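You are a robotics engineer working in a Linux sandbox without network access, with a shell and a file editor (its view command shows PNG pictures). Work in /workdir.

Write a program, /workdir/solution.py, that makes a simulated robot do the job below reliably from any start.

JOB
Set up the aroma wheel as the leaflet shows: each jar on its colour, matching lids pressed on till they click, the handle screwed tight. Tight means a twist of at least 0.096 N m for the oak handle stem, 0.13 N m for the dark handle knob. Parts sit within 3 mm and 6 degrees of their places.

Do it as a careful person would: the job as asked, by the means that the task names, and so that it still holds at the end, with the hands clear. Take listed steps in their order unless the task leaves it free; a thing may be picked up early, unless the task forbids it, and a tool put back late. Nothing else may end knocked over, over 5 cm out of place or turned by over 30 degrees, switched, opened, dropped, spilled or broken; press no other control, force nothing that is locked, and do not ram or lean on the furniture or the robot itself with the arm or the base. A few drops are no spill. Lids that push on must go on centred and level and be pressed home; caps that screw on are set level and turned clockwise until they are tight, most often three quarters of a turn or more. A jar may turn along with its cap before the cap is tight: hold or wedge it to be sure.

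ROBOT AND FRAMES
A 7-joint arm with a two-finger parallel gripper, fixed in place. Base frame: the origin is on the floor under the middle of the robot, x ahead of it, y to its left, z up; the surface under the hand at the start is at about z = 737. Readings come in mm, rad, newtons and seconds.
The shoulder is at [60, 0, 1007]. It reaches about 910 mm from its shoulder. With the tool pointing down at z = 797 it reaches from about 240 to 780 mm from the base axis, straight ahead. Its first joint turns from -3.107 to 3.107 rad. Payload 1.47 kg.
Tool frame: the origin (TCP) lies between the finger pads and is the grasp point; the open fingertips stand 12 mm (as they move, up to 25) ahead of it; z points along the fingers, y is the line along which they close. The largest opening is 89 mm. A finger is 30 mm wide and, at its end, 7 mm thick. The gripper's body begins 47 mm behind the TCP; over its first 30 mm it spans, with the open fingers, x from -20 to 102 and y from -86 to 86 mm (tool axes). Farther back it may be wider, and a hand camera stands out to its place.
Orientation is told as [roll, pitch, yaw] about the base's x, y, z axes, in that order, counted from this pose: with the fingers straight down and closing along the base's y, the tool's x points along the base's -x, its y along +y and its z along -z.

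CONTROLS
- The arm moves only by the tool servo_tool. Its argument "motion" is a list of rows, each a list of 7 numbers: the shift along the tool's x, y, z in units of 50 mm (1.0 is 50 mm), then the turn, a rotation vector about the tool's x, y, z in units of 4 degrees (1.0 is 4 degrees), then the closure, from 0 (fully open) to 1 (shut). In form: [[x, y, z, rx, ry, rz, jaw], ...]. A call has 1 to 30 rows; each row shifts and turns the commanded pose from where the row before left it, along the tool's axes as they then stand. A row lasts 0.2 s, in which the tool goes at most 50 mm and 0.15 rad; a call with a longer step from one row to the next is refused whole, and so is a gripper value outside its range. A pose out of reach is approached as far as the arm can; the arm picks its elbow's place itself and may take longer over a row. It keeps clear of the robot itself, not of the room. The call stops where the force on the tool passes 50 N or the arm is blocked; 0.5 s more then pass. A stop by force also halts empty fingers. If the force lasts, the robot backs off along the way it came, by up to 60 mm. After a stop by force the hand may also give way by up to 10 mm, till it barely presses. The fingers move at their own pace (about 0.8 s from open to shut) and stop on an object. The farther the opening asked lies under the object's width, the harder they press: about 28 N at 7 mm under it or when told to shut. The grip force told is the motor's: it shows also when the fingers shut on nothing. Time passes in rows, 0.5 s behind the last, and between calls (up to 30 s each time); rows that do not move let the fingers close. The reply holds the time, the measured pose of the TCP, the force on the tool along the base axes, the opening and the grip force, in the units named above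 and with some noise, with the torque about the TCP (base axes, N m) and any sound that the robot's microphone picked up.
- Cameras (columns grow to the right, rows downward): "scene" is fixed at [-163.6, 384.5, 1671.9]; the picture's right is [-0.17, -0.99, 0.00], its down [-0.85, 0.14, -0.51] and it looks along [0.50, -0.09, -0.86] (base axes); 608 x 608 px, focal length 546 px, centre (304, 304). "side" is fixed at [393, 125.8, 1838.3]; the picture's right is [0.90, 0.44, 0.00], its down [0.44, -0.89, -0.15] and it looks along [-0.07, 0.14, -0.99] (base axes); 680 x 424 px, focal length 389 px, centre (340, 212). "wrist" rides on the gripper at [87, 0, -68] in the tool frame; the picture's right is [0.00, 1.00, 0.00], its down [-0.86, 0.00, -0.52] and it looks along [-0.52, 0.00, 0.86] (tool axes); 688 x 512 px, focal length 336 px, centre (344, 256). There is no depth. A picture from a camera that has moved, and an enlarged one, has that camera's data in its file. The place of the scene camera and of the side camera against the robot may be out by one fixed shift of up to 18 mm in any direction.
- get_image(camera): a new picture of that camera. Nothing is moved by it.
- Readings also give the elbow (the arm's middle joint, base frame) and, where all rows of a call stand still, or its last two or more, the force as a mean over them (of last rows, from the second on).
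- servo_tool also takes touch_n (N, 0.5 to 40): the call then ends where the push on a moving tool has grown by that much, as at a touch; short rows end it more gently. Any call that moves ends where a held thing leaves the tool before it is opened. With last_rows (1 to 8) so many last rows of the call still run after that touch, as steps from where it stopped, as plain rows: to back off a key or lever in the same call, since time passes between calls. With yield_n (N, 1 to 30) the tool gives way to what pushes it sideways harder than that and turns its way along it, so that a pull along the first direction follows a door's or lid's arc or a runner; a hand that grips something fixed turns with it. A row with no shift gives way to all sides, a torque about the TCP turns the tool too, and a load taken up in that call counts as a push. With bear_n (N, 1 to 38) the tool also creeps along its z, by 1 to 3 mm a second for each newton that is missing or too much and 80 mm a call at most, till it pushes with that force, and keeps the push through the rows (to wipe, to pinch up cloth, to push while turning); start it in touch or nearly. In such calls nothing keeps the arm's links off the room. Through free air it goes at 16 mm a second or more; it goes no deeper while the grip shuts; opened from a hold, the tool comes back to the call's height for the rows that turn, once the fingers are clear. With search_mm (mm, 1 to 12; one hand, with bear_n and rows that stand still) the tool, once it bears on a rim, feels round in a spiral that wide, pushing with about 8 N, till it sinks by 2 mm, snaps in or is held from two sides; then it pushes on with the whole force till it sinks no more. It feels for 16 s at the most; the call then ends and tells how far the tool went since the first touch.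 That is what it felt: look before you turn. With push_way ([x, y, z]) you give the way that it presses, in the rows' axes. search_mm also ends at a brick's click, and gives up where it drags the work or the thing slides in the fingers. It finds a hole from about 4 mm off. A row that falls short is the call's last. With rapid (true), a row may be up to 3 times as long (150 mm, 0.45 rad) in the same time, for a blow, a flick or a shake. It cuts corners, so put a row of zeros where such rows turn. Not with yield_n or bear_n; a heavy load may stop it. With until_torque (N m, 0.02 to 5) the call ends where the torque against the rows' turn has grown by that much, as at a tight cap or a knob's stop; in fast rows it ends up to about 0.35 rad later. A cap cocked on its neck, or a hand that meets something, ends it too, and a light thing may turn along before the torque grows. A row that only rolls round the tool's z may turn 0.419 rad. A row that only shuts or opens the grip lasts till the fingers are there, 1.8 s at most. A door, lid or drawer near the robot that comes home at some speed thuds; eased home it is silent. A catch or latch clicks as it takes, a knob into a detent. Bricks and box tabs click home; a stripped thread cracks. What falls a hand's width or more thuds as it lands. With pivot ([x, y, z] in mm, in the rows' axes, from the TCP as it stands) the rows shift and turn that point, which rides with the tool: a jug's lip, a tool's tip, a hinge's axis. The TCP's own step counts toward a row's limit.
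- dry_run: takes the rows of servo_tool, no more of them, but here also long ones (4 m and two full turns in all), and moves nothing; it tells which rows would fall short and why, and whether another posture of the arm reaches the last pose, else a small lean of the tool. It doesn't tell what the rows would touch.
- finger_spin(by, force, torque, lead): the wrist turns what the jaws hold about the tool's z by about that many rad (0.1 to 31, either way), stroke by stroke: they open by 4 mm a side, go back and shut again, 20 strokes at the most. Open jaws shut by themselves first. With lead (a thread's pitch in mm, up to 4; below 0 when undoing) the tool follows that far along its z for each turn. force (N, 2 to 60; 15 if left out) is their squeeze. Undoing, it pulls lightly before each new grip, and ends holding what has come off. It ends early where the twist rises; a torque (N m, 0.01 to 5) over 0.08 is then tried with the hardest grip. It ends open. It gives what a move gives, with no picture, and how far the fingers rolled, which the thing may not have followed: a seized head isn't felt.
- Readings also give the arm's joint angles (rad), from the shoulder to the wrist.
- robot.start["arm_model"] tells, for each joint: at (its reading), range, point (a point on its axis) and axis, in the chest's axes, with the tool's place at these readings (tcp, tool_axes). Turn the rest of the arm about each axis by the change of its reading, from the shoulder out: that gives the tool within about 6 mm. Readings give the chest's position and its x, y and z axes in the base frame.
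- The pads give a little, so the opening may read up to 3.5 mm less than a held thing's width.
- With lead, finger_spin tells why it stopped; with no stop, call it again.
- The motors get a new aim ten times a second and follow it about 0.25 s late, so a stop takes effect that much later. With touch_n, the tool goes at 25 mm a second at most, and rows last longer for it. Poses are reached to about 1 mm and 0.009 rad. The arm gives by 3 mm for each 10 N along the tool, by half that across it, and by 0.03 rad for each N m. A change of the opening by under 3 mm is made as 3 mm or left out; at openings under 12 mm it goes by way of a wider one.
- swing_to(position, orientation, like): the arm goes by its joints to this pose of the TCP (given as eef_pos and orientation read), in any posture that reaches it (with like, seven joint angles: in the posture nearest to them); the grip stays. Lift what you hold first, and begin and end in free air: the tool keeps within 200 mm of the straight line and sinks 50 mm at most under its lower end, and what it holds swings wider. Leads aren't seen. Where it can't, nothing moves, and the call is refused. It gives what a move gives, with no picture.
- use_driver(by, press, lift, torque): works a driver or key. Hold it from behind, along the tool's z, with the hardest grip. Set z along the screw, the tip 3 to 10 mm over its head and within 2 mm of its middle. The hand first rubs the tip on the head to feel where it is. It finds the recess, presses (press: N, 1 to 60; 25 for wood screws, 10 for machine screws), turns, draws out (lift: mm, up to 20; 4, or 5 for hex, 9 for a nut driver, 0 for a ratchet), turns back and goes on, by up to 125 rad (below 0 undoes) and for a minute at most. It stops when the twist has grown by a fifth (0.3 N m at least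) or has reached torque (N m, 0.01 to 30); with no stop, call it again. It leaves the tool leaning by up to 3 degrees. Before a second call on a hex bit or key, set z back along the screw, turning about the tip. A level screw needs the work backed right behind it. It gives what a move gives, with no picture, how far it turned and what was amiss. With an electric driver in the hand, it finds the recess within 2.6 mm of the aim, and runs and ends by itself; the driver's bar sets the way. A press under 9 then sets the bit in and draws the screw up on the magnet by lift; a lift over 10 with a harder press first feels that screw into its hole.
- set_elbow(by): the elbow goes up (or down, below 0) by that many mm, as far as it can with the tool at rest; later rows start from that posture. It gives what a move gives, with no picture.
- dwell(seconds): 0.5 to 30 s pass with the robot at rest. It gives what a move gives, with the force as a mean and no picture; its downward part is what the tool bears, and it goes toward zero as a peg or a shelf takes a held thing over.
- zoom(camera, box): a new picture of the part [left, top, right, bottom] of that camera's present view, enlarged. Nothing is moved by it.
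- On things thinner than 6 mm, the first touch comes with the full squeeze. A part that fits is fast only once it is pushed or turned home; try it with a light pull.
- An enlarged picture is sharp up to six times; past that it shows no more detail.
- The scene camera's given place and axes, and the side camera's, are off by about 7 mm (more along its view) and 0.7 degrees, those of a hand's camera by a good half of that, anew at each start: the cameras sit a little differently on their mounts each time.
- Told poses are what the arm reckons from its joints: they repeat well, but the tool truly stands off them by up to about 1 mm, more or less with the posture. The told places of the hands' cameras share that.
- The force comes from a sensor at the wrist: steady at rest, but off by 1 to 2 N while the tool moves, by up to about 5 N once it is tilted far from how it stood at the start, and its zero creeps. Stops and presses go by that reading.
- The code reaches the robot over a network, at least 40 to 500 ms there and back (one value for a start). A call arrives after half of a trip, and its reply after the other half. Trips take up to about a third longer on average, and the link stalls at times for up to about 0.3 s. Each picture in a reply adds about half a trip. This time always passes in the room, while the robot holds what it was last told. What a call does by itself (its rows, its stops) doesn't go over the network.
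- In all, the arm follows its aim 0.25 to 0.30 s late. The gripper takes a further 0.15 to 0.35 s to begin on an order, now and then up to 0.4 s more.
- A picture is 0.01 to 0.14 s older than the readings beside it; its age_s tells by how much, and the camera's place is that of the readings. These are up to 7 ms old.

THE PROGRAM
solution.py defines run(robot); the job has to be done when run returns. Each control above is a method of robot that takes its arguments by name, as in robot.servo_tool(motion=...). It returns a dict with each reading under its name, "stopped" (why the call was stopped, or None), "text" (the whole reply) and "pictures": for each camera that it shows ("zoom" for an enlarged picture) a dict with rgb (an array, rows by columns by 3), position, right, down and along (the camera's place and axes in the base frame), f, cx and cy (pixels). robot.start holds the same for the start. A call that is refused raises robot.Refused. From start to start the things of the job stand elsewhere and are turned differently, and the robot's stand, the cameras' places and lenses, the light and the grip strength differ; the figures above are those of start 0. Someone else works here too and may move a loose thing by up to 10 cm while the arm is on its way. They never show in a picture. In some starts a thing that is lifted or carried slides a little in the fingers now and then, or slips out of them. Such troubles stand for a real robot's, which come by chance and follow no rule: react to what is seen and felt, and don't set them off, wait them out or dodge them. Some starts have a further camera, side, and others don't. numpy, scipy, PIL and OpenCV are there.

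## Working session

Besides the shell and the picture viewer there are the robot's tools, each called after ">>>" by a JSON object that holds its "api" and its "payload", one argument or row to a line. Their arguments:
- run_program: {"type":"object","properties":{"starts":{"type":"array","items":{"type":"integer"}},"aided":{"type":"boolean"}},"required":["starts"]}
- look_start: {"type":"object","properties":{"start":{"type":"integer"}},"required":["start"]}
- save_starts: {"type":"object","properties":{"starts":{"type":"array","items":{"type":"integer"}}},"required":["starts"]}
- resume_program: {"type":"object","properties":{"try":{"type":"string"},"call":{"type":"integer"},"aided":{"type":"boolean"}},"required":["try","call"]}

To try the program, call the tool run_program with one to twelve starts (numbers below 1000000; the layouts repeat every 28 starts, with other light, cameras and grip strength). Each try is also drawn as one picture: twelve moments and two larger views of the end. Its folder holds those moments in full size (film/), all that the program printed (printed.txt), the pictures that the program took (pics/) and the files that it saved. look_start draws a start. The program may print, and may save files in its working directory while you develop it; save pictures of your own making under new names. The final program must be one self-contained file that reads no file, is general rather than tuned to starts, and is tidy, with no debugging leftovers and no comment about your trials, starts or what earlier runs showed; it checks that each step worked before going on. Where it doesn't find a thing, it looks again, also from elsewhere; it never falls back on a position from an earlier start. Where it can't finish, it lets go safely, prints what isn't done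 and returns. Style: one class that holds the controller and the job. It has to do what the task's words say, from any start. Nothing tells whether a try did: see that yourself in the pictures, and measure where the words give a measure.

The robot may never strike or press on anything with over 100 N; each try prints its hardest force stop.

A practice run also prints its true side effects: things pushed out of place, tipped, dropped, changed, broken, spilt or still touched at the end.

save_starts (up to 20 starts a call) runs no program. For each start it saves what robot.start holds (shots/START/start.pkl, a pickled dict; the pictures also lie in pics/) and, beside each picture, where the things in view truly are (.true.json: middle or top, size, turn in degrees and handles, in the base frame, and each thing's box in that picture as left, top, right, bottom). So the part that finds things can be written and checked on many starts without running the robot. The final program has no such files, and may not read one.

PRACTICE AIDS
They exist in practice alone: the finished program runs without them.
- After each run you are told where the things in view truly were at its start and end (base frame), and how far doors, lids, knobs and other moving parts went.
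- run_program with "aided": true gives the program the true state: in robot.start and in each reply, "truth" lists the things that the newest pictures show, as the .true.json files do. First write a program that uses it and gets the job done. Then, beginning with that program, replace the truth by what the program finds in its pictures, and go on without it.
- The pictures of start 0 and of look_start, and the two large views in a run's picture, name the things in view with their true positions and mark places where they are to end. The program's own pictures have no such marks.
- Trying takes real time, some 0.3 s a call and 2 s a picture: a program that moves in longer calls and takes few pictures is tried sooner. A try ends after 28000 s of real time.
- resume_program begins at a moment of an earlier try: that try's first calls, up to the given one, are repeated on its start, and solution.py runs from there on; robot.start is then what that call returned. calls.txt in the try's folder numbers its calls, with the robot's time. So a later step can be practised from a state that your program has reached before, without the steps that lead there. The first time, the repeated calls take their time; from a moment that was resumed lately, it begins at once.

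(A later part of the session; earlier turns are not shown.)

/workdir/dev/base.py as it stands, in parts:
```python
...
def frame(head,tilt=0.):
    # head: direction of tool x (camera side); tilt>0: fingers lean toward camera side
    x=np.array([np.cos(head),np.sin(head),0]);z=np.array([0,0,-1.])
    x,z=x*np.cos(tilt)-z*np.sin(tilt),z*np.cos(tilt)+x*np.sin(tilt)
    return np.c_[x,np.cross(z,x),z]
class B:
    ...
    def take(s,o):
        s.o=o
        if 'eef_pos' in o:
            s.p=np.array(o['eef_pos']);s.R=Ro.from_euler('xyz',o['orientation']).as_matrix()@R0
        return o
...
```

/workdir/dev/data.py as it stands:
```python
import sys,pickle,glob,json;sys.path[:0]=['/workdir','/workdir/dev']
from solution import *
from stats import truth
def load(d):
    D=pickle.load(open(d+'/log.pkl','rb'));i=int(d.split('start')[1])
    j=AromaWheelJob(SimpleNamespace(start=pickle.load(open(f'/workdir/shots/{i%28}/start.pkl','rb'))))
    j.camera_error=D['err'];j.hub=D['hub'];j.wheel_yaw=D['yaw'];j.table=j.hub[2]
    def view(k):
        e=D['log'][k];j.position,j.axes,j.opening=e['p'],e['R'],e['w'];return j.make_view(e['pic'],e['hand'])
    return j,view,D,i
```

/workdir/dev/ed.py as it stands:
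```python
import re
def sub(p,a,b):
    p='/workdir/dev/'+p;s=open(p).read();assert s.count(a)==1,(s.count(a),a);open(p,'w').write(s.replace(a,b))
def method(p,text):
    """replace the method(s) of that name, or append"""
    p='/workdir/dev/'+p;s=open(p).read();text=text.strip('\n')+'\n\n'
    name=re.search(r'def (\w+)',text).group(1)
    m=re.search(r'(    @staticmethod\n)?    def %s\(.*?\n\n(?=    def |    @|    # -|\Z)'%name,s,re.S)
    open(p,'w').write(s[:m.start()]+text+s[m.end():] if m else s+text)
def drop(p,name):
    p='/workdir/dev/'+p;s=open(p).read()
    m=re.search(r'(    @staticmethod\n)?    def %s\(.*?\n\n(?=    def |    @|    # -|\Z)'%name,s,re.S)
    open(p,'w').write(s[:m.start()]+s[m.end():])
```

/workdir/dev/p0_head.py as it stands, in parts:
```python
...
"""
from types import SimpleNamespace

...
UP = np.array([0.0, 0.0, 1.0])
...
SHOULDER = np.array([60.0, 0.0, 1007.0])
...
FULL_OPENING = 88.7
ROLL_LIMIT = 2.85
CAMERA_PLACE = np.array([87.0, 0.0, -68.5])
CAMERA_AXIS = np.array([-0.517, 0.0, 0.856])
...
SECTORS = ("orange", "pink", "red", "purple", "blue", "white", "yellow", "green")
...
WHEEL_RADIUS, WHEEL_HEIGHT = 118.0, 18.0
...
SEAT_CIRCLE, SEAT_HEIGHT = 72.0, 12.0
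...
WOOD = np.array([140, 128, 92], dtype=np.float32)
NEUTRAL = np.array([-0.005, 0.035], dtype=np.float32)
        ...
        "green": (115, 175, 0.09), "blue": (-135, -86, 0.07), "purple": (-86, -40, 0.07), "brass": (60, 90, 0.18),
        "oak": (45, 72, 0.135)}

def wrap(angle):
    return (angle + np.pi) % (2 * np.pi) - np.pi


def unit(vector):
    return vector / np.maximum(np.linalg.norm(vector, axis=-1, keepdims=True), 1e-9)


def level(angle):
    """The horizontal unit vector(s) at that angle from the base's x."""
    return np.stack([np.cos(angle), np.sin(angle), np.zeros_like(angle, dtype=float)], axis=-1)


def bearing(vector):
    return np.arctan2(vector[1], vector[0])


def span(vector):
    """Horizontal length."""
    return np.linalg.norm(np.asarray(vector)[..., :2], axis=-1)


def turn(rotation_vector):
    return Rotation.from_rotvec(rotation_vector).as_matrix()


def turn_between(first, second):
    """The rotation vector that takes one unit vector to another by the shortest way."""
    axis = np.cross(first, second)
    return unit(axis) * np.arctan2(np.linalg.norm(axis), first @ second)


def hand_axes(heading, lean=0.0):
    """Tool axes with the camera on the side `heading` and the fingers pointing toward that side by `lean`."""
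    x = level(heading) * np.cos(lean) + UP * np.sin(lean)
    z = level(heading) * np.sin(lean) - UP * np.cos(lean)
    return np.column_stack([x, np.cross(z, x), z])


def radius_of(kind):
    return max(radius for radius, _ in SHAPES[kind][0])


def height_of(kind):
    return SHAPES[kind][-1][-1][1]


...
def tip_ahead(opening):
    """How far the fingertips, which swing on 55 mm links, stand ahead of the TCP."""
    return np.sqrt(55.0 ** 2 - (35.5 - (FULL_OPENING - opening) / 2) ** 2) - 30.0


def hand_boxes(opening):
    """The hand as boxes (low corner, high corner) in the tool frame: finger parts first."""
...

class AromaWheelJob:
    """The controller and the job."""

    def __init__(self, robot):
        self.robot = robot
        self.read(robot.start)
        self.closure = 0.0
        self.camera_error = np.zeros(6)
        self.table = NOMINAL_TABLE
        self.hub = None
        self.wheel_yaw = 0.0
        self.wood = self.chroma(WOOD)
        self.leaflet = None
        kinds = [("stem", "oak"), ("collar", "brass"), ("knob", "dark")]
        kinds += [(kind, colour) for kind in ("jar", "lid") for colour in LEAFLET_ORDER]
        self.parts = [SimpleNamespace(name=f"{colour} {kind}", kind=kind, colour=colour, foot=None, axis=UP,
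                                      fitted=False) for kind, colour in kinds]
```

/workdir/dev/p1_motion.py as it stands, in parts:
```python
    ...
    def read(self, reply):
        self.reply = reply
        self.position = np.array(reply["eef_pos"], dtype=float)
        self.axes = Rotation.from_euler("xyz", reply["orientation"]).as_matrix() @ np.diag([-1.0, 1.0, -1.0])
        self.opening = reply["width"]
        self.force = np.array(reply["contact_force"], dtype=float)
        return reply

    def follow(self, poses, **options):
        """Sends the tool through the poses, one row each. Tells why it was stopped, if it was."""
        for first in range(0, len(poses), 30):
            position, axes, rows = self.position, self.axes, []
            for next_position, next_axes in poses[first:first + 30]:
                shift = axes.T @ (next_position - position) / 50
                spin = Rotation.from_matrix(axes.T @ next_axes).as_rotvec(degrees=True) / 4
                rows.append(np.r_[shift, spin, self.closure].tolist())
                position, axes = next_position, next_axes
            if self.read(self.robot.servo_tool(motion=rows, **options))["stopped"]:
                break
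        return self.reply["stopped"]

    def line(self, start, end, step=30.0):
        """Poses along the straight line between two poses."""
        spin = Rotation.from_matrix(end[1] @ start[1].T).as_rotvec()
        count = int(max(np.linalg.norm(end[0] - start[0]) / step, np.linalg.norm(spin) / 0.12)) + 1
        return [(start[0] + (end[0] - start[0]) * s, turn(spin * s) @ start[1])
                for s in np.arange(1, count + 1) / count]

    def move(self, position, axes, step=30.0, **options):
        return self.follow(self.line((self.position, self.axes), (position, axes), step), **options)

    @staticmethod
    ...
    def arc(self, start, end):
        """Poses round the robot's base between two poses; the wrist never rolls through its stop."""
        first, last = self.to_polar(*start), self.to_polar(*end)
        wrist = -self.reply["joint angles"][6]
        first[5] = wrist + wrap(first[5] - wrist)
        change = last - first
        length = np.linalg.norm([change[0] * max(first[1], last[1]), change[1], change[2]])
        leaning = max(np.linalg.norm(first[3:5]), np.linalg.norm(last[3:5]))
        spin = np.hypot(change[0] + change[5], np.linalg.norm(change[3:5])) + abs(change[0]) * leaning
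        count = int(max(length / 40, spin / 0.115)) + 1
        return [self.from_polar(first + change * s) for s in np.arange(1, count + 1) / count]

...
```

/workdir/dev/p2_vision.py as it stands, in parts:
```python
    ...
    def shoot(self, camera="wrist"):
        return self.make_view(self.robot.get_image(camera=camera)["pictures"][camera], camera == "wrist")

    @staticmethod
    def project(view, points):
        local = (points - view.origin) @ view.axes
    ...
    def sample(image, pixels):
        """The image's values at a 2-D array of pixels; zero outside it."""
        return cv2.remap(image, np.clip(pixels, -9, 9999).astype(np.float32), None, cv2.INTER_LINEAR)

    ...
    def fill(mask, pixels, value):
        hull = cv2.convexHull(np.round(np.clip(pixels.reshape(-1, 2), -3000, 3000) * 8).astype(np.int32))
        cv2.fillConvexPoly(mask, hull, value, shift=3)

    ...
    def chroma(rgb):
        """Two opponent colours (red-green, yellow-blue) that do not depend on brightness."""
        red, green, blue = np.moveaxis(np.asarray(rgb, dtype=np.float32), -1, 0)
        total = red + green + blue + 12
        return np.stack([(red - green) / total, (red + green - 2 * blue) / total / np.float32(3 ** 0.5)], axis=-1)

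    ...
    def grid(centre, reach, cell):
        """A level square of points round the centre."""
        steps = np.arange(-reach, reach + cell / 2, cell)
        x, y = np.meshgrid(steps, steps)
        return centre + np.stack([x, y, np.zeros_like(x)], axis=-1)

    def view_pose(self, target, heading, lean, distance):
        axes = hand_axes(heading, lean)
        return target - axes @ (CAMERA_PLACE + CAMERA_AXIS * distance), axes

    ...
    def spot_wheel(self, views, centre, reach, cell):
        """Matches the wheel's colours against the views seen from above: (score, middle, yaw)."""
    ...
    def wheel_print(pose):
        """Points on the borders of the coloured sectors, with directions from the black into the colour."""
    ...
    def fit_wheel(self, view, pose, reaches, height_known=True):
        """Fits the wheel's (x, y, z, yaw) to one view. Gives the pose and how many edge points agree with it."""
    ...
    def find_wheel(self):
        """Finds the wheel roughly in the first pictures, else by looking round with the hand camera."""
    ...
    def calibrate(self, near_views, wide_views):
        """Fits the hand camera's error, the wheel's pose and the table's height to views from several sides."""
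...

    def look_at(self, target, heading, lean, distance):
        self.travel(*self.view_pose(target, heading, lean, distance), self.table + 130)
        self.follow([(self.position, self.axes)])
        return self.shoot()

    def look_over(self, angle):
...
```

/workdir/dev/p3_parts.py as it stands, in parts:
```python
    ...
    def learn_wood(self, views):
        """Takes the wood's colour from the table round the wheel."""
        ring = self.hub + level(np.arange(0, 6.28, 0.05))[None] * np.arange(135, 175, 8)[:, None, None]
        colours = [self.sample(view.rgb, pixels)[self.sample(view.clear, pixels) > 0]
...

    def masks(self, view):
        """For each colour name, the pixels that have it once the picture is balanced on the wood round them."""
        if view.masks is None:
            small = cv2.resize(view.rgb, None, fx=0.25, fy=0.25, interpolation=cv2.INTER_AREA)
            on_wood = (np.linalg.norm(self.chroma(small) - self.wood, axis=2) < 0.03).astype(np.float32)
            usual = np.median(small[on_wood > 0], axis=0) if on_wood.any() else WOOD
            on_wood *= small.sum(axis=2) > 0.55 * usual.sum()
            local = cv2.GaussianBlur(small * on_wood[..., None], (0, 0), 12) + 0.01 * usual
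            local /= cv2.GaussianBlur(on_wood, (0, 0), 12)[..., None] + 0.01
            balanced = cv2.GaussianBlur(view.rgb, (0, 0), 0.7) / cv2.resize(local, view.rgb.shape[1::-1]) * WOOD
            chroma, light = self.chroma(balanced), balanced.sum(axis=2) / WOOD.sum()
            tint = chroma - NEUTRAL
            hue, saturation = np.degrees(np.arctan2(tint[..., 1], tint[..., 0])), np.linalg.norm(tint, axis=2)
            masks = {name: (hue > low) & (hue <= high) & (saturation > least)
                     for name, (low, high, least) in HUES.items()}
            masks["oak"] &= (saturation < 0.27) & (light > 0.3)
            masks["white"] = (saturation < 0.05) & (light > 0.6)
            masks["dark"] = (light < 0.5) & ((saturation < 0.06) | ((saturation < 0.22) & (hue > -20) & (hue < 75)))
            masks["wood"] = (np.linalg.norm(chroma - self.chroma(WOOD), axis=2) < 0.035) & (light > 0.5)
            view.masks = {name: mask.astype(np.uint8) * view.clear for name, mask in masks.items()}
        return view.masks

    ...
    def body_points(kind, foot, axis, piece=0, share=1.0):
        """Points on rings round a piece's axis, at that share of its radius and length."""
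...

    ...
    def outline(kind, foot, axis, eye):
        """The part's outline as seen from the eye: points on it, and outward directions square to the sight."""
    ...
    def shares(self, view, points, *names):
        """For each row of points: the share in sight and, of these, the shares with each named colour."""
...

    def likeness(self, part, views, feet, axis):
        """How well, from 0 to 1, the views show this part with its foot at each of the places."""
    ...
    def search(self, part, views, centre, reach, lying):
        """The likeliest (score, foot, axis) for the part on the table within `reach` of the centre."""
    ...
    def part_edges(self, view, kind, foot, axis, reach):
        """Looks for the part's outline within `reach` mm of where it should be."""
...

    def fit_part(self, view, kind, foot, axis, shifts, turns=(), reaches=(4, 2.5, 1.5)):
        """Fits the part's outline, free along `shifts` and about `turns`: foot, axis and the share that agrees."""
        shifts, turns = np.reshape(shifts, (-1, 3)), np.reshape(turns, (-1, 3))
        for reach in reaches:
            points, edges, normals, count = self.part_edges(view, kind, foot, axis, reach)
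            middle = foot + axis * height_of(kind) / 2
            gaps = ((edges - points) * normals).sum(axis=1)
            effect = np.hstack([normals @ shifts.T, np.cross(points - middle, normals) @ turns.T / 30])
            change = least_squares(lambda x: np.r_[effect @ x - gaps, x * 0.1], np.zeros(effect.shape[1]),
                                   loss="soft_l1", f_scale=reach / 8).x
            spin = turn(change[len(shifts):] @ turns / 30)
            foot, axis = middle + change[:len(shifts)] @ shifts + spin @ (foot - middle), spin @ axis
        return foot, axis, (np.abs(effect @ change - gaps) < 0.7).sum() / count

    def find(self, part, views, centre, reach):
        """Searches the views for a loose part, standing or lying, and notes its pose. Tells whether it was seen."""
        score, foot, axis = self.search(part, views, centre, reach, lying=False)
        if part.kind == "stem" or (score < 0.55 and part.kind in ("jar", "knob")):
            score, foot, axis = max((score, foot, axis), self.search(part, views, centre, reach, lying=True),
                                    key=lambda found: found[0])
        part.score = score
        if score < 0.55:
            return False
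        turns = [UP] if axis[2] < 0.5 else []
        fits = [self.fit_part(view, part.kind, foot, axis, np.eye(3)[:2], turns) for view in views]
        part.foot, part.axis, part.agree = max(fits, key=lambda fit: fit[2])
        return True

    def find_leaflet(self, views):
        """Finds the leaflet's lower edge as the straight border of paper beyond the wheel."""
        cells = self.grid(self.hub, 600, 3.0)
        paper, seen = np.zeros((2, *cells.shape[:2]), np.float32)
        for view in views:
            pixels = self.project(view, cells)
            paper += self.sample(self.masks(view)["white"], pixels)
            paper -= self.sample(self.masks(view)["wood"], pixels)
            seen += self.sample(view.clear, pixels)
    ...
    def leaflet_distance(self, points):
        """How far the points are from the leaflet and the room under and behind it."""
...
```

View /workdir/dev/m.jpg

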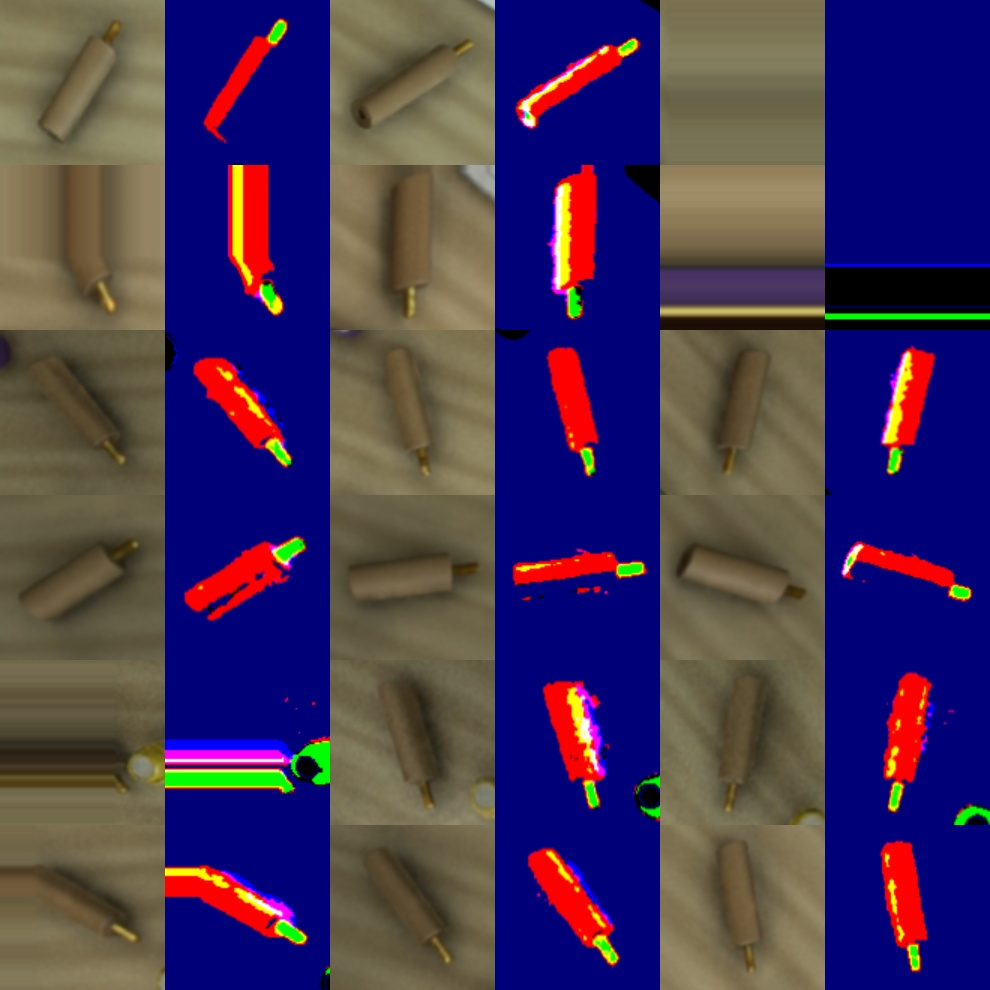

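```bash
cd /workdir/dev; python3 - <<'E'
from ed import *
sub('p0_head.py','"oak": (45, 72, 0.135)','"oak": (45, 72, 0.07)')
sub('p0_head.py','from types import','from functools import lru_cache\nfrom types import')
sub('p3_parts.py','''masks["oak"] &= (saturation < 0.27) & (light > 0.3)''','''masks["oak"] &= (off_wood @ [1.0, -0.1] > 0.013) & (saturation < 0.27) & (light > 0.3)''')
sub('p3_parts.py','''            tint = chroma - NEUTRAL
''','''            tint, off_wood = chroma - NEUTRAL, chroma - self.chroma(WOOD)
''')
sub('p3_parts.py','(np.linalg.norm(chroma - self.chroma(WOOD), axis=2) < 0.035)','(np.linalg.norm(off_wood, axis=2) < 0.035)')
method('p3_parts.py','''
    def fit_part(self, view, kind, foot, axis, shifts, turns=(), reaches=(4, 2.5, 1.5)):
        """Fits the part's outline, free along `shifts` and about `turns`: foot, axis and the share that agrees."""
        shifts, turns = np.reshape(shifts, (-1, 3)), np.reshape(turns, (-1, 3))
        pixel = np.linalg.norm(view.origin - foot) / view.f
        for reach in reaches:
            points, edges, normals, count = self.part_edges(view, kind, foot, axis, reach)
            middle = foot + axis * height_of(kind) / 2
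            gaps = ((edges - points) * normals).sum(axis=1)
            blur = np.full((len(gaps), 1), pixel / 10)
            effect = np.hstack([normals @ shifts.T, np.cross(points - middle, normals) @ turns.T / 30, blur])
            change = least_squares(lambda x: np.r_[effect @ x - gaps, x * 0.1], np.zeros(effect.shape[1]),
                                   loss="soft_l1", f_scale=reach / 8).x
            spin = turn(change[len(shifts):-1] @ turns / 30)
            foot, axis = middle + change[:len(shifts)] @ shifts + spin @ (foot - middle), spin @ axis
        return foot, axis, (np.abs(effect @ change - gaps) < max(0.5, pixel)).sum() / count
''')
method('p3_parts.py','''
    def find(self, part, views, centre, reach):
        """Searches the views for a loose part, standing or lying, and notes its pose. Tells whether it was seen."""
        score, foot, axis = self.search(part, views, centre, reach, lying=False)
        if part.kind == "stem" or (score < 0.55 and part.kind in ("jar", "knob")):
            score, foot, axis = max((score, foot, axis), self.search(part, views, centre, reach, lying=True),
                                    key=lambda found: found[0])
        part.score, part.agree = score, 0  # DEBUG
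        if score < 0.55:
            return False
        view = max(views, key=lambda view: self.in_sight(view, part.kind, foot, axis) ** 4
                   / np.linalg.norm(view.origin - foot))
        foot, axis, agreement = self.fit_part(view, part.kind, foot, axis, np.eye(3)[:2], [UP] if axis[2] < 0.5 else [])
        part.agree = agreement  # DEBUG
        if agreement > 0.4:
            part.foot, part.axis = foot, axis
        return agreement > 0.4

    def in_sight(self, view, kind, foot, axis):
        """The share of a part so placed that is in the picture and not behind the hand."""
        return self.shares(view, self.body_points(kind, foot, axis, share=1.2)[None])[0][0]
''')
sub('p0_head.py','''class AromaWheelJob:''','''@lru_cache(maxsize=None)
def hand_points(opening):
    """Points all over the hand, in the tool frame."""
    clouds = []
    for index, (low, high) in enumerate(hand_boxes(opening)):
        pitch = 6 if index in (0, 1, 4, 5) else 13
        ticks = [np.linspace(a, b, int((b - a) / pitch) + 2) for a, b in zip(low, high)]
        cloud = np.stack(np.meshgrid(*ticks), axis=-1).reshape(-1, 3)
        clouds.append(cloud[((cloud == low) | (cloud == high)).any(axis=1)])
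    return np.vstack(clouds)


def posture(position, axes):
    """The arm's elbow-up posture for a tool pose: its wrist, forearm, last joint, and whether it is easy to take."""
    pointing = axes[:, 2]
    flange = position - pointing * HAND_LENGTH
    inward = offset = turn(turn_between(-UP, pointing)) @ -level(bearing(flange - SHOULDER))
    for _ in range(4):
        wrist = flange + offset * WRIST_OFFSET
        stretch = np.linalg.norm(wrist - SHOULDER)
        out = unit(wrist - SHOULDER)
        cosine = (FOREARM ** 2 + stretch ** 2 - UPPER_ARM ** 2) / (2 * FOREARM * stretch)
        dip = np.arccos(np.clip(cosine, -1, 1)) + FOREARM_CRANK
        forearm = out * np.cos(dip) - unit(UP - out * out[2]) * np.sin(dip)
        bend = pointing * (forearm @ pointing) - forearm
        offset = unit(bend)
    roll = np.arctan2(-offset @ axes[:, 1], -offset @ axes[:, 0])
    easy = 170 < stretch < MAX_STRETCH and abs(roll) < ROLL_LIMIT and bend @ inward > 0.15
    return SimpleNamespace(flange=flange, wrist=wrist, forearm=forearm, roll=roll, stretch=stretch, easy=easy)


def cylinder_distance(points, foot, axis, radius, height):
    along = (points - foot) @ axis
    radial = np.sqrt(np.maximum(((points - foot) ** 2).sum(axis=-1) - along ** 2, 0)) - radius
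    axial = np.abs(along - height / 2) - height / 2
    return np.hypot(np.maximum(radial, 0), np.maximum(axial, 0)) + np.minimum(np.maximum(radial, axial), 0)


class AromaWheelJob:''')
sub('p0_head.py','ROLL_LIMIT = 2.85\n','''UPPER_ARM, FOREARM, FOREARM_CRANK, WRIST_OFFSET, HAND_LENGTH = 297.7, 351.2, 0.2225, 76.0, 247.0
MAX_STRETCH, ROLL_LIMIT = 638.0, 2.8
''')
sub('p0_head.py','''        self.closure = 0.0
''','''        self.aim = (self.position, self.axes)
        self.closure = 0.0
        self.held = None
''')
method('p1_motion.py','''
    def follow(self, poses, **options):
        """Sends the tool through the poses, one row each. Tells why it was stopped, if it was."""
        for first in range(0, len(poses), 30):
            rows = []
            for position, axes in poses[first:first + 30]:
                shift = self.aim[1].T @ (position - self.aim[0]) / 50
                spin = Rotation.from_matrix(self.aim[1].T @ axes).as_rotvec(degrees=True) / 4
                rows.append(np.r_[shift, spin, self.closure].tolist())
                self.aim = (position, axes)
            stopped = self.read(self.robot.servo_tool(motion=rows, **options))["stopped"]
            self.correct_aim(1.0 if stopped else 0.3)
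            if stopped:
                return stopped
        return None

    def correct_aim(self, share):
        """Rows count from the commanded pose, which is not told: keeps its estimate near the measured pose."""
        shift, spin = self.position - self.aim[0], Rotation.from_matrix(self.axes @ self.aim[1].T).as_rotvec()
        if np.linalg.norm(shift) > 2 or np.linalg.norm(spin) > 0.02:
            share = 1.0
        self.aim = (self.aim[0] + shift * share, turn(spin * share) @ self.aim[1])
''')
method('p1_motion.py','''
    def move(self, position, axes, step=20.0):
        return self.follow(self.line(self.aim, (position, axes), step) + [(position, axes)])

    def feel(self, position, axes, force, step=4.0):
        """Goes toward the pose till it gets there or meets that force. Tells whether it met it."""
        return bool(self.follow(self.line(self.aim, (position, axes), step), touch_n=force))

    def settle(self, position, axes):
        """Goes to a near pose in free air, closely."""
        for _ in range(3):
            self.move(position, axes)
            if span(self.position - position) < 0.7:
                break

    def rise(self, height):
        self.move(self.aim[0] + UP * height, self.aim[1])
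''')
sub('p1_motion.py','''        change = last - first
''','''        roll = posture(*end).roll
        if abs(last[5]) > 2:
            last[5] = roll + wrap(last[5] - roll)
        change = last - first
''')
method('p1_motion.py','''
    def travel(self, position, axes):
        """Goes up, across over everything on the table, and down to the pose."""
        goal = (position, axes)
        tallest = max([70.0] + [part.foot[2] - self.table + height_of(part.kind) * part.axis[2]
                                for part in self.parts if part.foot is not None])
        points = self.moving_points(self.opening)
        hanging = -min((points @ pose[1][2]).min() for pose in self.arc(self.aim, goal) + [self.aim])
        for height in self.table + tallest + hanging + np.arange(15, 260, 40):
            start, end = ((place + UP * max(0.0, height - place[2]), held) for place, held in (self.aim, goal))
            arc = self.arc(start, end)
            if self.leaflet is None or all(self.leaflet_distance(p + points @ a.T).min() > 12 for p, a in arc):
                break
        stopped = self.follow(self.line(self.aim, start) + arc + self.line(end, goal) + [goal])
        if not stopped and not self.is_at(goal):
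            stopped = self.move(*goal)
        if stopped or not self.is_at(goal):
            raise RuntimeError("the arm did not get to where it was sent")

    def is_at(self, pose):
        return (np.linalg.norm(self.position - pose[0]) < 4
                and Rotation.from_matrix(self.axes.T @ pose[1]).magnitude() < 0.03)
''')
method('p1_motion.py','''
    def ask_opening(self, opening):
        """Sets the opening that the fingers take during the next move."""
        self.closure = float(np.clip(1 - opening / FULL_OPENING, 0, 1))

    def grip(self, opening):
        self.ask_opening(opening)
        self.follow([self.aim])
''')
method('p2_vision.py','''
    def look_at(self, target, heading, lean, distance):
        self.travel(*self.view_pose(target, heading, lean, distance))
        return self.shoot()
''')
method('p2_vision.py','''
    def look_over(self, angle, radius=500.0):
        """A wide view of the table at that bearing and distance from the robot."""
        return self.look_at(np.r_[SHOULDER[:2], self.table] + level(angle) * radius, angle, 0.5, 440)
''')
sub('p2_vision.py','''    @staticmethod
    def project(''','''    def magnify(self, view, points):
        """An enlarged picture of the points from where the hand's view was just taken."""
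        pixels = self.project(view, points)
        size = np.array(view.rgb.shape[1::-1])
        box = np.clip([pixels.min(axis=0) - 30, pixels.max(axis=0) + 30], 0, size).astype(int)
        return self.make_view(self.robot.zoom(camera="wrist", box=box.ravel().tolist())["pictures"]["zoom"], True)

    @staticmethod
    def project(''')
E
cat > p4_plan.py <<'E'
    # ------------------------------------------------------------------ keeping track

    def loose_parts(self):
        return [part for part in self.parts if not part.fitted and (self.held is None or part is not self.held.part)]

    def sweep(self, offset=0.0, farther=0.0):
        """Wide views all along the table."""
        self.ask_opening(14)
        angles = bearing(self.hub - SHOULDER) + offset + np.array([-0.8, -0.4, 0.0, 0.4, 0.8])
        radius = np.clip(span(self.hub - SHOULDER) + 50, 520, 590) + farther
        if bearing(self.position - SHOULDER) > angles[2]:
            angles = angles[::-1]
        return [self.look_over(angle, radius) for angle in angles]

    def take_stock(self, views):
        for part in self.loose_parts():
            part.foot = None
        for part in self.loose_parts()[::-1]:
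            self.find(part, views, self.hub, 640)

    def survey(self):
        """Finds the wheel, calibrates the hand camera on it, and finds the leaflet and the parts."""
        self.ask_opening(FULL_OPENING)
        self.find_wheel()
        top, outward = self.hub + UP * WHEEL_HEIGHT, bearing(self.hub - SHOULDER)
        near_views = [self.look_at(top, outward + side, lean, 235)
                      for side, lean in ((1.6, 0.0), (0.8, 0.4), (0.0, 0.0), (-1.6, 0.0))]
        wide_views = self.sweep()
        if not self.calibrate(near_views, wide_views):
            raise RuntimeError("the pictures of the wheel do not agree")
        self.learn_wood(near_views)
        self.find_leaflet(wide_views)
        self.take_stock(wide_views)
        for part in self.parts:
            if part.foot is None:
                self.look_for(part)

    def look_for(self, part):
        """Looks for a part that is not where it was thought to be: first round there, then all over the table."""
        centre = self.position if part.foot is None else part.foot
        part.foot = None
        self.ask_opening(14)
        radius = np.clip(span(centre - SHOULDER), 400, 640)
        views = [self.look_over(bearing(centre - SHOULDER) + side, radius) for side in (-0.2, 0.2)]
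        self.update_parts(views, centre, 300)
        if self.find(part, views, centre, 300):
            return True
        for offset, farther in ((0.0, 60.0), (0.2, -90.0)):
            self.take_stock(self.sweep(offset, farther))
            if part.foot is not None:
                return True
        return False

    def update_parts(self, views, centre, reach):
        """Notes the new places of those loose parts round the centre that the views no longer show in place."""
        for part in self.loose_parts():
            if part.foot is not None and span(part.foot - centre) < reach:
                if self.likeness(part, views, part.foot[None], part.axis)[0] < 0.5:
                    self.find(part, views, part.foot, 160)

    def seat(self, colour):
        """The middle of that colour's ring, on the wheel's face."""
        angle = self.wheel_yaw + (SECTORS.index(colour) + 0.5) * np.pi / 4
        return self.hub + level(angle) * SEAT_CIRCLE + UP * WHEEL_HEIGHT

    def home(self, part):
        """Where the part's foot belongs."""
        if part.kind in HANDLE_LEVELS:
            return self.hub + UP * HANDLE_LEVELS[part.kind]
        return self.seat(part.colour) + UP * (LID_LEVEL if part.kind == "lid" else 0)

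    def track_wheel(self, view, pose=None):
        """Refits the wheel to what the view shows of its print. Tells whether it was about where expected."""
        pose = np.r_[self.hub + UP * WHEEL_HEIGHT, self.wheel_yaw] if pose is None else pose
        clear = view.clear.copy()
        for part in self.parts:
            if part.fitted:
                self.fill(clear, self.project(view, self.body_points(part.kind, part.foot, UP, share=1.2)), 0)
        if self.held:
            self.fill(clear, self.project(view, self.body_points(self.held.part.kind, *self.held_pose(), share=1.3)), 0)
        view = SimpleNamespace(**{**vars(view), "clear": clear})
        expected = self.sample(clear, self.project(view, self.wheel_print(pose)[0][None])).sum()
        pose, agreeing = self.fit_wheel(view, pose, (8, 5, 3, 2))
        self.wheel_quality = (agreeing, int(expected))  # DEBUG
        if agreeing < max(50, 0.5 * expected):
            return False
        self.hub, self.wheel_yaw = np.r_[pose[:2], self.table], pose[3]
        for part in self.parts:
            if part.fitted:
                part.foot = self.home(part)
        return True

    def look_for_wheel(self):
        for side in (0.0, 0.25, -0.25):
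            view = self.look_at(self.hub, bearing(self.hub - SHOULDER) + side, 0.4, 380)
            _, middle, yaw = self.spot_wheel([view], self.hub, 280, 2.0)
            if self.track_wheel(view, np.r_[middle, yaw]):
                return
        raise RuntimeError("the wheel was lost from sight")

    def held_pose(self):
        """The held part's foot and axis in the base frame."""
        return self.position + self.axes @ self.held.foot, self.axes @ self.held.axis

    def check_hold(self):
        if abs(self.opening + 1.5 - 2 * radius_of(self.held.part.kind)) > 4:
            raise RuntimeError(f"the {self.held.part.name} is not in the fingers")

    def track_held(self, view):
        """Measures how the held part sits in the fingers, where it may have slid."""
        self.check_hold()
        kind, (foot, axis) = self.held.part.kind, self.held_pose()
        close = self.magnify(view, self.outline(kind, foot, axis, view.origin)[0])
        close.clear[:] = 1
        self.dbg_held = self.fit_part(close, kind, foot, axis, self.axes.T, self.axes[:, 1])  # DEBUG

    # ------------------------------------------------------------------ planning

    def moving_points(self, opening):
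        """Points on the hand and on what it holds, in the tool frame."""
        points = hand_points(round(opening))
        if self.held:
            points = np.vstack([points, self.body_points(self.held.part.kind, self.held.foot, self.held.axis)])
        return points

    def room(self, points, ignore=()):
        """How far each point is from the wheel, the leaflet and the parts."""
        gaps = [self.leaflet_distance(points), cylinder_distance(points, self.hub, UP, WHEEL_RADIUS, WHEEL_HEIGHT),
                cylinder_distance(points, self.hub, UP, SEAT_CIRCLE + 20, WHEEL_HEIGHT + SEAT_HEIGHT)]
        low, high = points.min(axis=0) - 130, points.max(axis=0) + 130
        gaps += [cylinder_distance(points, part.foot, part.axis, radius_of(part.kind), height_of(part.kind))
                 for part in self.parts if part.foot is not None and not any(part is other for other in ignore)
                 and (low < part.foot).all() and (part.foot < high).all()]
        return np.min(gaps, axis=0)

    def clearance(self, position, axes, opening, ignore=()):
        """The least room round the hand and forearm in a pose; below zero where it hits or is hard to take."""
        arm = posture(position, axes)
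        if not (arm.easy and posture(position + UP * 70, axes).easy):
            return -100.0
        local = hand_points(round(opening))
        links = [arm.flange, arm.wrist] + [arm.wrist - arm.forearm * length for length in (70, 140)]
        points = np.vstack([position + local @ axes.T, links])
        margins = np.r_[np.where(local[:, 2] < -30, 3.0, 0.0), np.full(len(links), 70.0)]
        over_table = (points[:, 2] - self.table - margins)[margins > 0]
        return min((self.room(points, ignore) - margins).min(), over_table.min())

    def standing_grasp(self, part, heading, lean):
        """The tool pose that takes a standing part by its wall."""
        axes = hand_axes(heading, lean)
        aside = min(10.0, 30 * lean)
        height = max(GRIP_LEVELS[part.kind], 1.8 + (16 - aside) * np.sin(lean))
        if part.kind in ("jar", "stem"):
            aside = -10 * np.tan(lean)
        return part.foot + UP * height - axes @ [-aside, 0, tip_ahead(2 * radius_of(part.kind))], axes

    def plan_standing_grasp(self, part):
        """The pose and opening with the most room, leaning only where the part is too far to be taken from above."""
        outward, width = bearing(part.foot - SHOULDER), 2 * radius_of(part.kind)
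        options = []
        for lean in (0.0, 0.2, 0.35, 0.5, 0.65, 0.8, 0.95):
            for roll in np.arange(-2.7, 2.71, 0.15):
                pose = self.standing_grasp(part, outward + roll, lean)
                for gap in (18, 9):
                    room = min(self.clearance(*pose, width + gap, [part]), gap / 2 + 1)
                    options.append((room - abs(roll) * 0.8 - lean * 4, room, pose, width + gap))
            _, room, pose, opening = max(options, key=lambda option: option[0])
            if room > 3.5:
                break
        if room < 0.5:
            raise RuntimeError(f"there is no room to take the {part.name}")
        return pose, opening

    def lying_grasp(self, part, pitch, sway, flipped):
        """The tool pose that takes a lying part, pitched toward its top and swayed round its axis."""
        radius = radius_of(part.kind)
        axes = turn(part.axis * sway) @ hand_axes(bearing(-part.axis), pitch) @ turn(UP * np.pi * flipped)
        centre = part.foot + part.axis * LYING_GRIP_LEVELS[part.kind]
        tips = np.array([(x, y, 0) for x in (-16, 16) for y in (-radius - 13, radius + 13)])
        depth = min(12.0, (radius - 1.8 + (tips @ axes[2]).min()) / -axes[2, 2])
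        return centre + axes[:, 2] * (depth - tip_ahead(2 * radius)), axes

    def free_spots(self, near):
        """Places on the table, among where the parts were laid out, with the most room first."""
        cells = self.grid(self.hub, 460, 20.0).reshape(-1, 3)
        radii = span(cells - SHOULDER)
        inside = np.array([cv2.pointPolygonTest(self.work_area, tuple(cell[:2]), True) > 20 for cell in cells])
        cells = cells[inside & (radii > 330) & (radii < 660)]
        room = self.room(cells + UP * 10)
        order = np.argsort(span(cells - near) / 15 - np.minimum(room, 85))
        spots = []
        for cell in cells[order[room[order] > 35]]:
            if all(span(cell - spot) > 45 for spot in spots):
                spots.append(cell)
        return spots[:10]

    @staticmethod
    def pose_for(hold, foot, axis, heading):
        """The tool pose, turned least from pointing down with that heading, that puts a held part so."""
        axes = hand_axes(heading)
        axes = turn(turn_between(axes @ hold.axis, axis)) @ axes
        return foot - axes @ hold.foot, axes

    @staticmethod
    def hold_of(part, position, axes):
        return SimpleNamespace(part=part, foot=axes.T @ (part.foot - position), axis=axes.T @ part.axis)

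    def plan_set_down(self, hold, spots):
        """(merit, pose) for standing a part, so held, on one of the spots."""
        best = (-np.inf, None)
        for rank, spot in enumerate(spots):
            for roll in np.arange(-3.0, 3.1, 0.3):
                pose = self.pose_for(hold, spot, UP, bearing(spot - SHOULDER) + roll)
                room = self.clearance(*pose, 2 * radius_of(hold.part.kind) + 20, [hold.part])
                merit = min(room, 20) - rank - abs(posture(*pose).roll)
                if room > 4 and merit > best[0]:
                    best = (merit, pose)
            if best[0] > 16 - rank:
                break
        return best

    def plan_lying_grasp(self, part):
        """The pose and opening to take a lying part so that it can be stood up on the table."""
        opening, options = 2 * radius_of(part.kind) + 14, []
        for pitch in np.radians([45, 55, 35, 25, 65, 15]):
            for sway in np.radians([0, 10, -10, 18, -18]):
                for flipped in (0, 1):
                    pose = self.lying_grasp(part, pitch, sway, flipped)
                    room = self.clearance(*pose, opening, [part])
                    if room > 2:
                        options.append((min(room, 10) - 10 * abs(pitch - 0.8) - 20 * abs(sway), pose))
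        spots = self.free_spots(part.foot)
        for _, pose in sorted(options, key=lambda option: -option[0]):
            if self.plan_set_down(self.hold_of(part, *pose), spots)[1] is not None:
                return pose, opening
        raise RuntimeError(f"there is no room to take the {part.name}")

E
cat > p5_job.py <<'E'
    # ------------------------------------------------------------------ taking and putting

    def pick(self, part):
        """Takes a loose part after a fresh look at it, and lifts it."""
        for _ in range(6):
            if part.foot is None and not self.look_for(part):
                break
            standing = part.axis[2] > 0.5
            (position, axes), opening = (self.plan_standing_grasp if standing else self.plan_lying_grasp)(part)
            hold, foot, axis = self.hold_of(part, position, axes), part.foot, part.axis
            lowest = position[2] + (hand_points(round(opening)) @ axes[2]).min() - self.table
            above = max(62, height_of(part.kind) * axis[2] + 12) - lowest
            self.ask_opening(opening)
            self.travel(position + UP * above, axes)
            view = self.shoot()
            if not self.find(part, [view], foot, 130):
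                self.look_for(part)
                continue
            self.update_parts([view], foot, 220)
            axes = turn(turn_between(axis, part.axis)) @ axes
            position = part.foot - axes @ hold.foot
            if span(part.foot - foot) > 10 or part.axis @ axis < 0.98 or self.clearance(position, axes, opening, [part]) < 0:
                continue
            self.move(position + UP * (above - 4), axes)
            if self.feel(position, axes, 6, step=5) and self.position[2] > position[2] + 2.5:
                self.move(position + UP * above, axes)
                self.look_for(part)
                continue
            self.grip(2 * radius_of(part.kind) - 10)
            self.held, part.foot = self.hold_of(part, self.position, self.axes), None
            self.held.foot[1] = 0.0
            self.held.axis = unit(self.held.axis * [1, 0, 1])
            self.check_hold()
            self.move(position + UP * above, axes)
            self.check_hold()
            return
        raise RuntimeError(f"the {part.name} could not be found and taken")

    def release(self, gap):
        """Opens by that much, notes where the part stands and lifts the fingers clear of it."""
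        part = self.held.part
        part.foot, part.axis = self.held_pose()
        self.held = None
        self.grip(2 * radius_of(part.kind) + gap)

    def stand_on_table(self):
        """Stands the held part on a free spot within easy reach."""
        part = self.held.part
        _, pose = self.plan_set_down(self.held, self.free_spots(self.position))
        if pose is None:
            raise RuntimeError(f"there is no room to stand the {part.name}")
        position, axes = pose
        self.travel(position + UP * 60, axes)
        self.track_held(self.shoot())
        self.move(position + UP * 10, axes)
        if not self.feel(position - UP * 8, axes, 4, step=1.5):
            raise RuntimeError(f"the {part.name} did not meet the table")
        self.release(20)
        part.foot, part.axis = np.r_[part.foot[:2], self.table], UP

    def take_upright(self, part):
        """Ends holding the part from straight above, by way of the table if it lay or was too far for that."""
        for _ in range(4):
            self.pick(part)
            if self.held.axis[2] < -0.99:
                return
            self.stand_on_table()
        raise RuntimeError(f"the {part.name} would not stand")

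    def fitting_heading(self, part):
        """Which way the camera points while the part is put in place: away from the handle where it can."""
        home = self.home(part)
        outward = bearing(home - SHOULDER)
        if part.kind in HANDLE_LEVELS:
            return outward
        return outward + np.clip(wrap(bearing(home - self.hub) - outward), 0.1 - ROLL_LIMIT, ROLL_LIMIT - 0.1)

    def bring(self, part):
        """Brings the held part to just over where it enters its place. Gives the tool pose that has it home."""
        entry = ENTRY_DEPTHS[part.kind]
        for _ in range(3):
            heading = self.fitting_heading(part)
            self.travel(*self.pose_for(self.held, self.home(part) + UP * (entry + 25), UP, heading))
            view = self.shoot()
            self.track_held(view)
            if self.track_wheel(view):
                position, axes = self.pose_for(self.held, self.home(part), UP, heading)
                self.settle(position + UP * (entry + 4), axes)
                return position, axes
            self.look_for_wheel()
        raise RuntimeError("the wheel was lost from sight")

    # ------------------------------------------------------------------ the job

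    def fit(self, part):
        self.take_upright(part)
        position, axes = self.bring(part)
        self.feel(position - UP * 4, axes, 6, step=2)
        print(part.name, 'rest', round(self.position[2] - position[2], 1))  # DEBUG
        if part.kind in ("stem", "knob"):
            for _ in range(3):
                self.read(self.robot.finger_spin(by=25, force=20, torque=TIGHT[part.kind] * 1.3, lead=1.25))
                self.correct_aim(1.0)
                print(round(self.position[2] - position[2], 1), self.reply['stopped'])  # DEBUG
                if self.reply['stopped']:
                    break
        if part.kind == "lid":
            self.feel(position - UP * 14, axes, 35, step=1.5)
            print(round(self.position[2] - position[2], 1))  # DEBUG
        self.release(9)
        part.fitted, part.foot, part.axis = True, self.home(part), UP

    def run(self):
        self.survey()
        places = [part.foot for part in self.parts if part.foot is not None]
        places += list(self.hub + level(np.arange(12) * np.pi / 6) * WHEEL_RADIUS)
        self.work_area = cv2.convexHull(np.array(places, dtype=np.float32)[:, :2].copy())
        for part in self.parts:
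            self.fit(part)
        self.look_for_wheel()
E
cat > dbg.py <<'E'


import pickle, time, traceback, sys
class Spy:
    def __init__(s, robot):
        s._r = robot; s.start = robot.start; s.Refused = robot.Refused; s.n = 0; s.f = open('trace.txt', 'w')
    def __getattr__(s, name):
        fn = getattr(s._r, name)
        def call(**kw):
            o = fn(**kw); s.n += 1
            st = [f.name for f in traceback.extract_stack()[:-1] if f.name not in ('follow', 'run', 'w', '<module>', 'main', '<listcomp>')][-3:]
            skip = ('clock', 'eef_pos', 'orientation', 'contact_force', 'torque', 'width', 'finger_force', 'joint', 'elbow', 'chest', 'taken')
            extra = ' | '.join(l for l in o['text'].split('\n') if not l.startswith(skip) and 'f, cx and cy' not in l)
            a = {k: (len(v) if k == 'motion' else v) for k, v in kw.items() if k not in ('camera', 'box')}
            vals = [o[k] for k in ('clock', 'eef_pos', 'contact_force', 'torque', 'width', 'finger_force') if k in o]
            if 'joint angles' in o: vals.append([round(o['joint angles'][k], 1) for k in (2, 4, 5, 6)])
            print(s.n, '>'.join(st), name if name != 'servo_tool' else '', ' '.join(f'{k[:5]}={v}' for k, v in a.items()), *[str(v).replace(' ', '') for v in vals], extra, file=s.f, flush=True)
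            return o
        return call

def run(robot):
    np.set_printoptions(suppress=True, precision=2, linewidth=200)
    spy = Spy(robot); j = AromaWheelJob(spy); t = time.time(); log = []
    def say(*a): print('  #', *a, file=spy.f, flush=True)
    mv = j.make_view
    def make_view(p, h):
        v = mv(p, h); q = dict(p); q.pop('rgb')
        log.append(pickle.dumps(dict(pic=q, hand=h, n=spy.n, state={k: x for k, x in vars(j).items() if k not in ('robot', 'reply') and not callable(x)})))
        return v
    j.make_view = make_view
    def hook(name, after):
        if not hasattr(j, name): return
        fn = getattr(j, name)
        def w(*a, **k):
            r = fn(*a, **k); after(r, *a); return r
        setattr(j, name, w)
    hook('find', lambda r, p, *a: say('find', p.name, r, '%.2f %.2f' % (p.score, p.agree), p.foot, p.axis if p.axis[2] < .9 else ''))
    hook('track_wheel', lambda r, *a: say('wheel', r, j.hub, '%.1f' % np.degrees(j.wheel_yaw), j.wheel_quality))
    hook('calibrate', lambda r, *a: say('calib', r, j.hub, '%.1f' % np.degrees(j.wheel_yaw), j.camera_error[:3], j.camera_error[3:] * 1000))
    hook('track_held', lambda r, *a: say('held', j.held.part.name, j.held.foot, j.held.axis, 'seen', j.axes.T @ (j.dbg_held[0] - j.position), j.axes.T @ j.dbg_held[1], *j.dbg_held[2:]))
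    try:
        j.run()
    except Exception:
        print(traceback.format_exc()[-900:])
    pickle.dump(log, open('log.pkl', 'wb')); print('real s', round(time.time() - t))
E
cat > build.sh <<'E'
#!/bin/bash
cd /workdir/dev
if [ "$1" = final ]; then
  cat p0_head.py p1_motion.py p2_vision.py p3_parts.py p4_plan.py p5_job.py | grep -v '# DEBUG' | sed -e :a -e '/^\n*$/{$d;N;ba' -e '}' > ../solution.py
  printf '\n\ndef run(robot):\n    AromaWheelJob(robot).run()\n' >> ../solution.py
else cat p0_head.py p1_motion.py p2_vision.py p3_parts.py p4_plan.py p5_job.py dbg.py $1 > ../solution.py; fi
python3 -m py_compile ../solution.py
E
chmod +x build.sh; ./build.sh; cd ..
cat > /tmp/a.py <<'E'
import sys,time;sys.path.insert(0,'dev')
from data import *
for d in sorted(glob.glob('runs/006_*')):
    j,view,D,i=load(d);N=[view(k) for k in range(-9,-5)];V=[view(k) for k in range(-5,0)];j.calibrate(N,V);j.learn_wood(N);j.find_leaflet(V);j.take_stock(V)
    print(i,round(posture(*j.aim).roll,2),j.robot.start['joint angles'][6],[(p.name,round(p.score,2),round(p.agree,2)) for p in j.parts if p.agree<.6 or p.kind=='stem'])
    places = [part.foot for part in j.parts if part.foot is not None]+list(j.hub + level(np.arange(12) * np.pi / 6) * WHEEL_RADIUS)
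    j.work_area = cv2.convexHull(np.array(places, dtype=np.float32)[:, :2].copy());t=time.time();o=[]
    for p in j.parts:
        if p.foot is None: continue
        try:
            pose,w=(j.plan_lying_grasp if p.axis[2]<.5 else j.plan_standing_grasp)(p);o.append('%.0f/%.0f'%(j.clearance(*pose,w,[p]),np.degrees(np.arccos(-pose[1][2,2]))))
        except RuntimeError as e: o.append(str(e))
        p.foot=None
    print('   ',*o,round(time.time()-t,1))
E
python3 /tmp/a.py | sed 's/np.float64//g'
```

```text
12 2.44 -2.433 [('oak stem', (0.62), (0.98)), ('purple jar', (0.51), 0)]Traceback (most recent call last):
  File "/tmp/a.py", line 11, in <module>
    pose,w=(j.plan_lying_grasp if p.axis[2]<.5 else j.plan_standing_grasp)(p);o.append('%.0f/%.0f'%(j.clearance(*pose,w,[p]),np.degrees(np.arccos(-pose[1][2,2]))))
           ~~~~~~~~~~~~~~~~~~~~~~~~~~~~~~~~~~~~~~~~~~~~~~~~~~~~~~~~~~~~~~~^^^
  File "/workdir/solution.py", line 937, in plan_lying_grasp
    pose = self.lying_grasp(part, pitch, sway, flipped)
  File "/workdir/solution.py", line 887, in lying_grasp
    centre = part.foot + part.axis * LYING_GRIP_LEVELS[part.kind]
                                     ^^^^^^^^^^^^^^^^^
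NameError: name 'LYING_GRIP_LEVELS' is not defined
```

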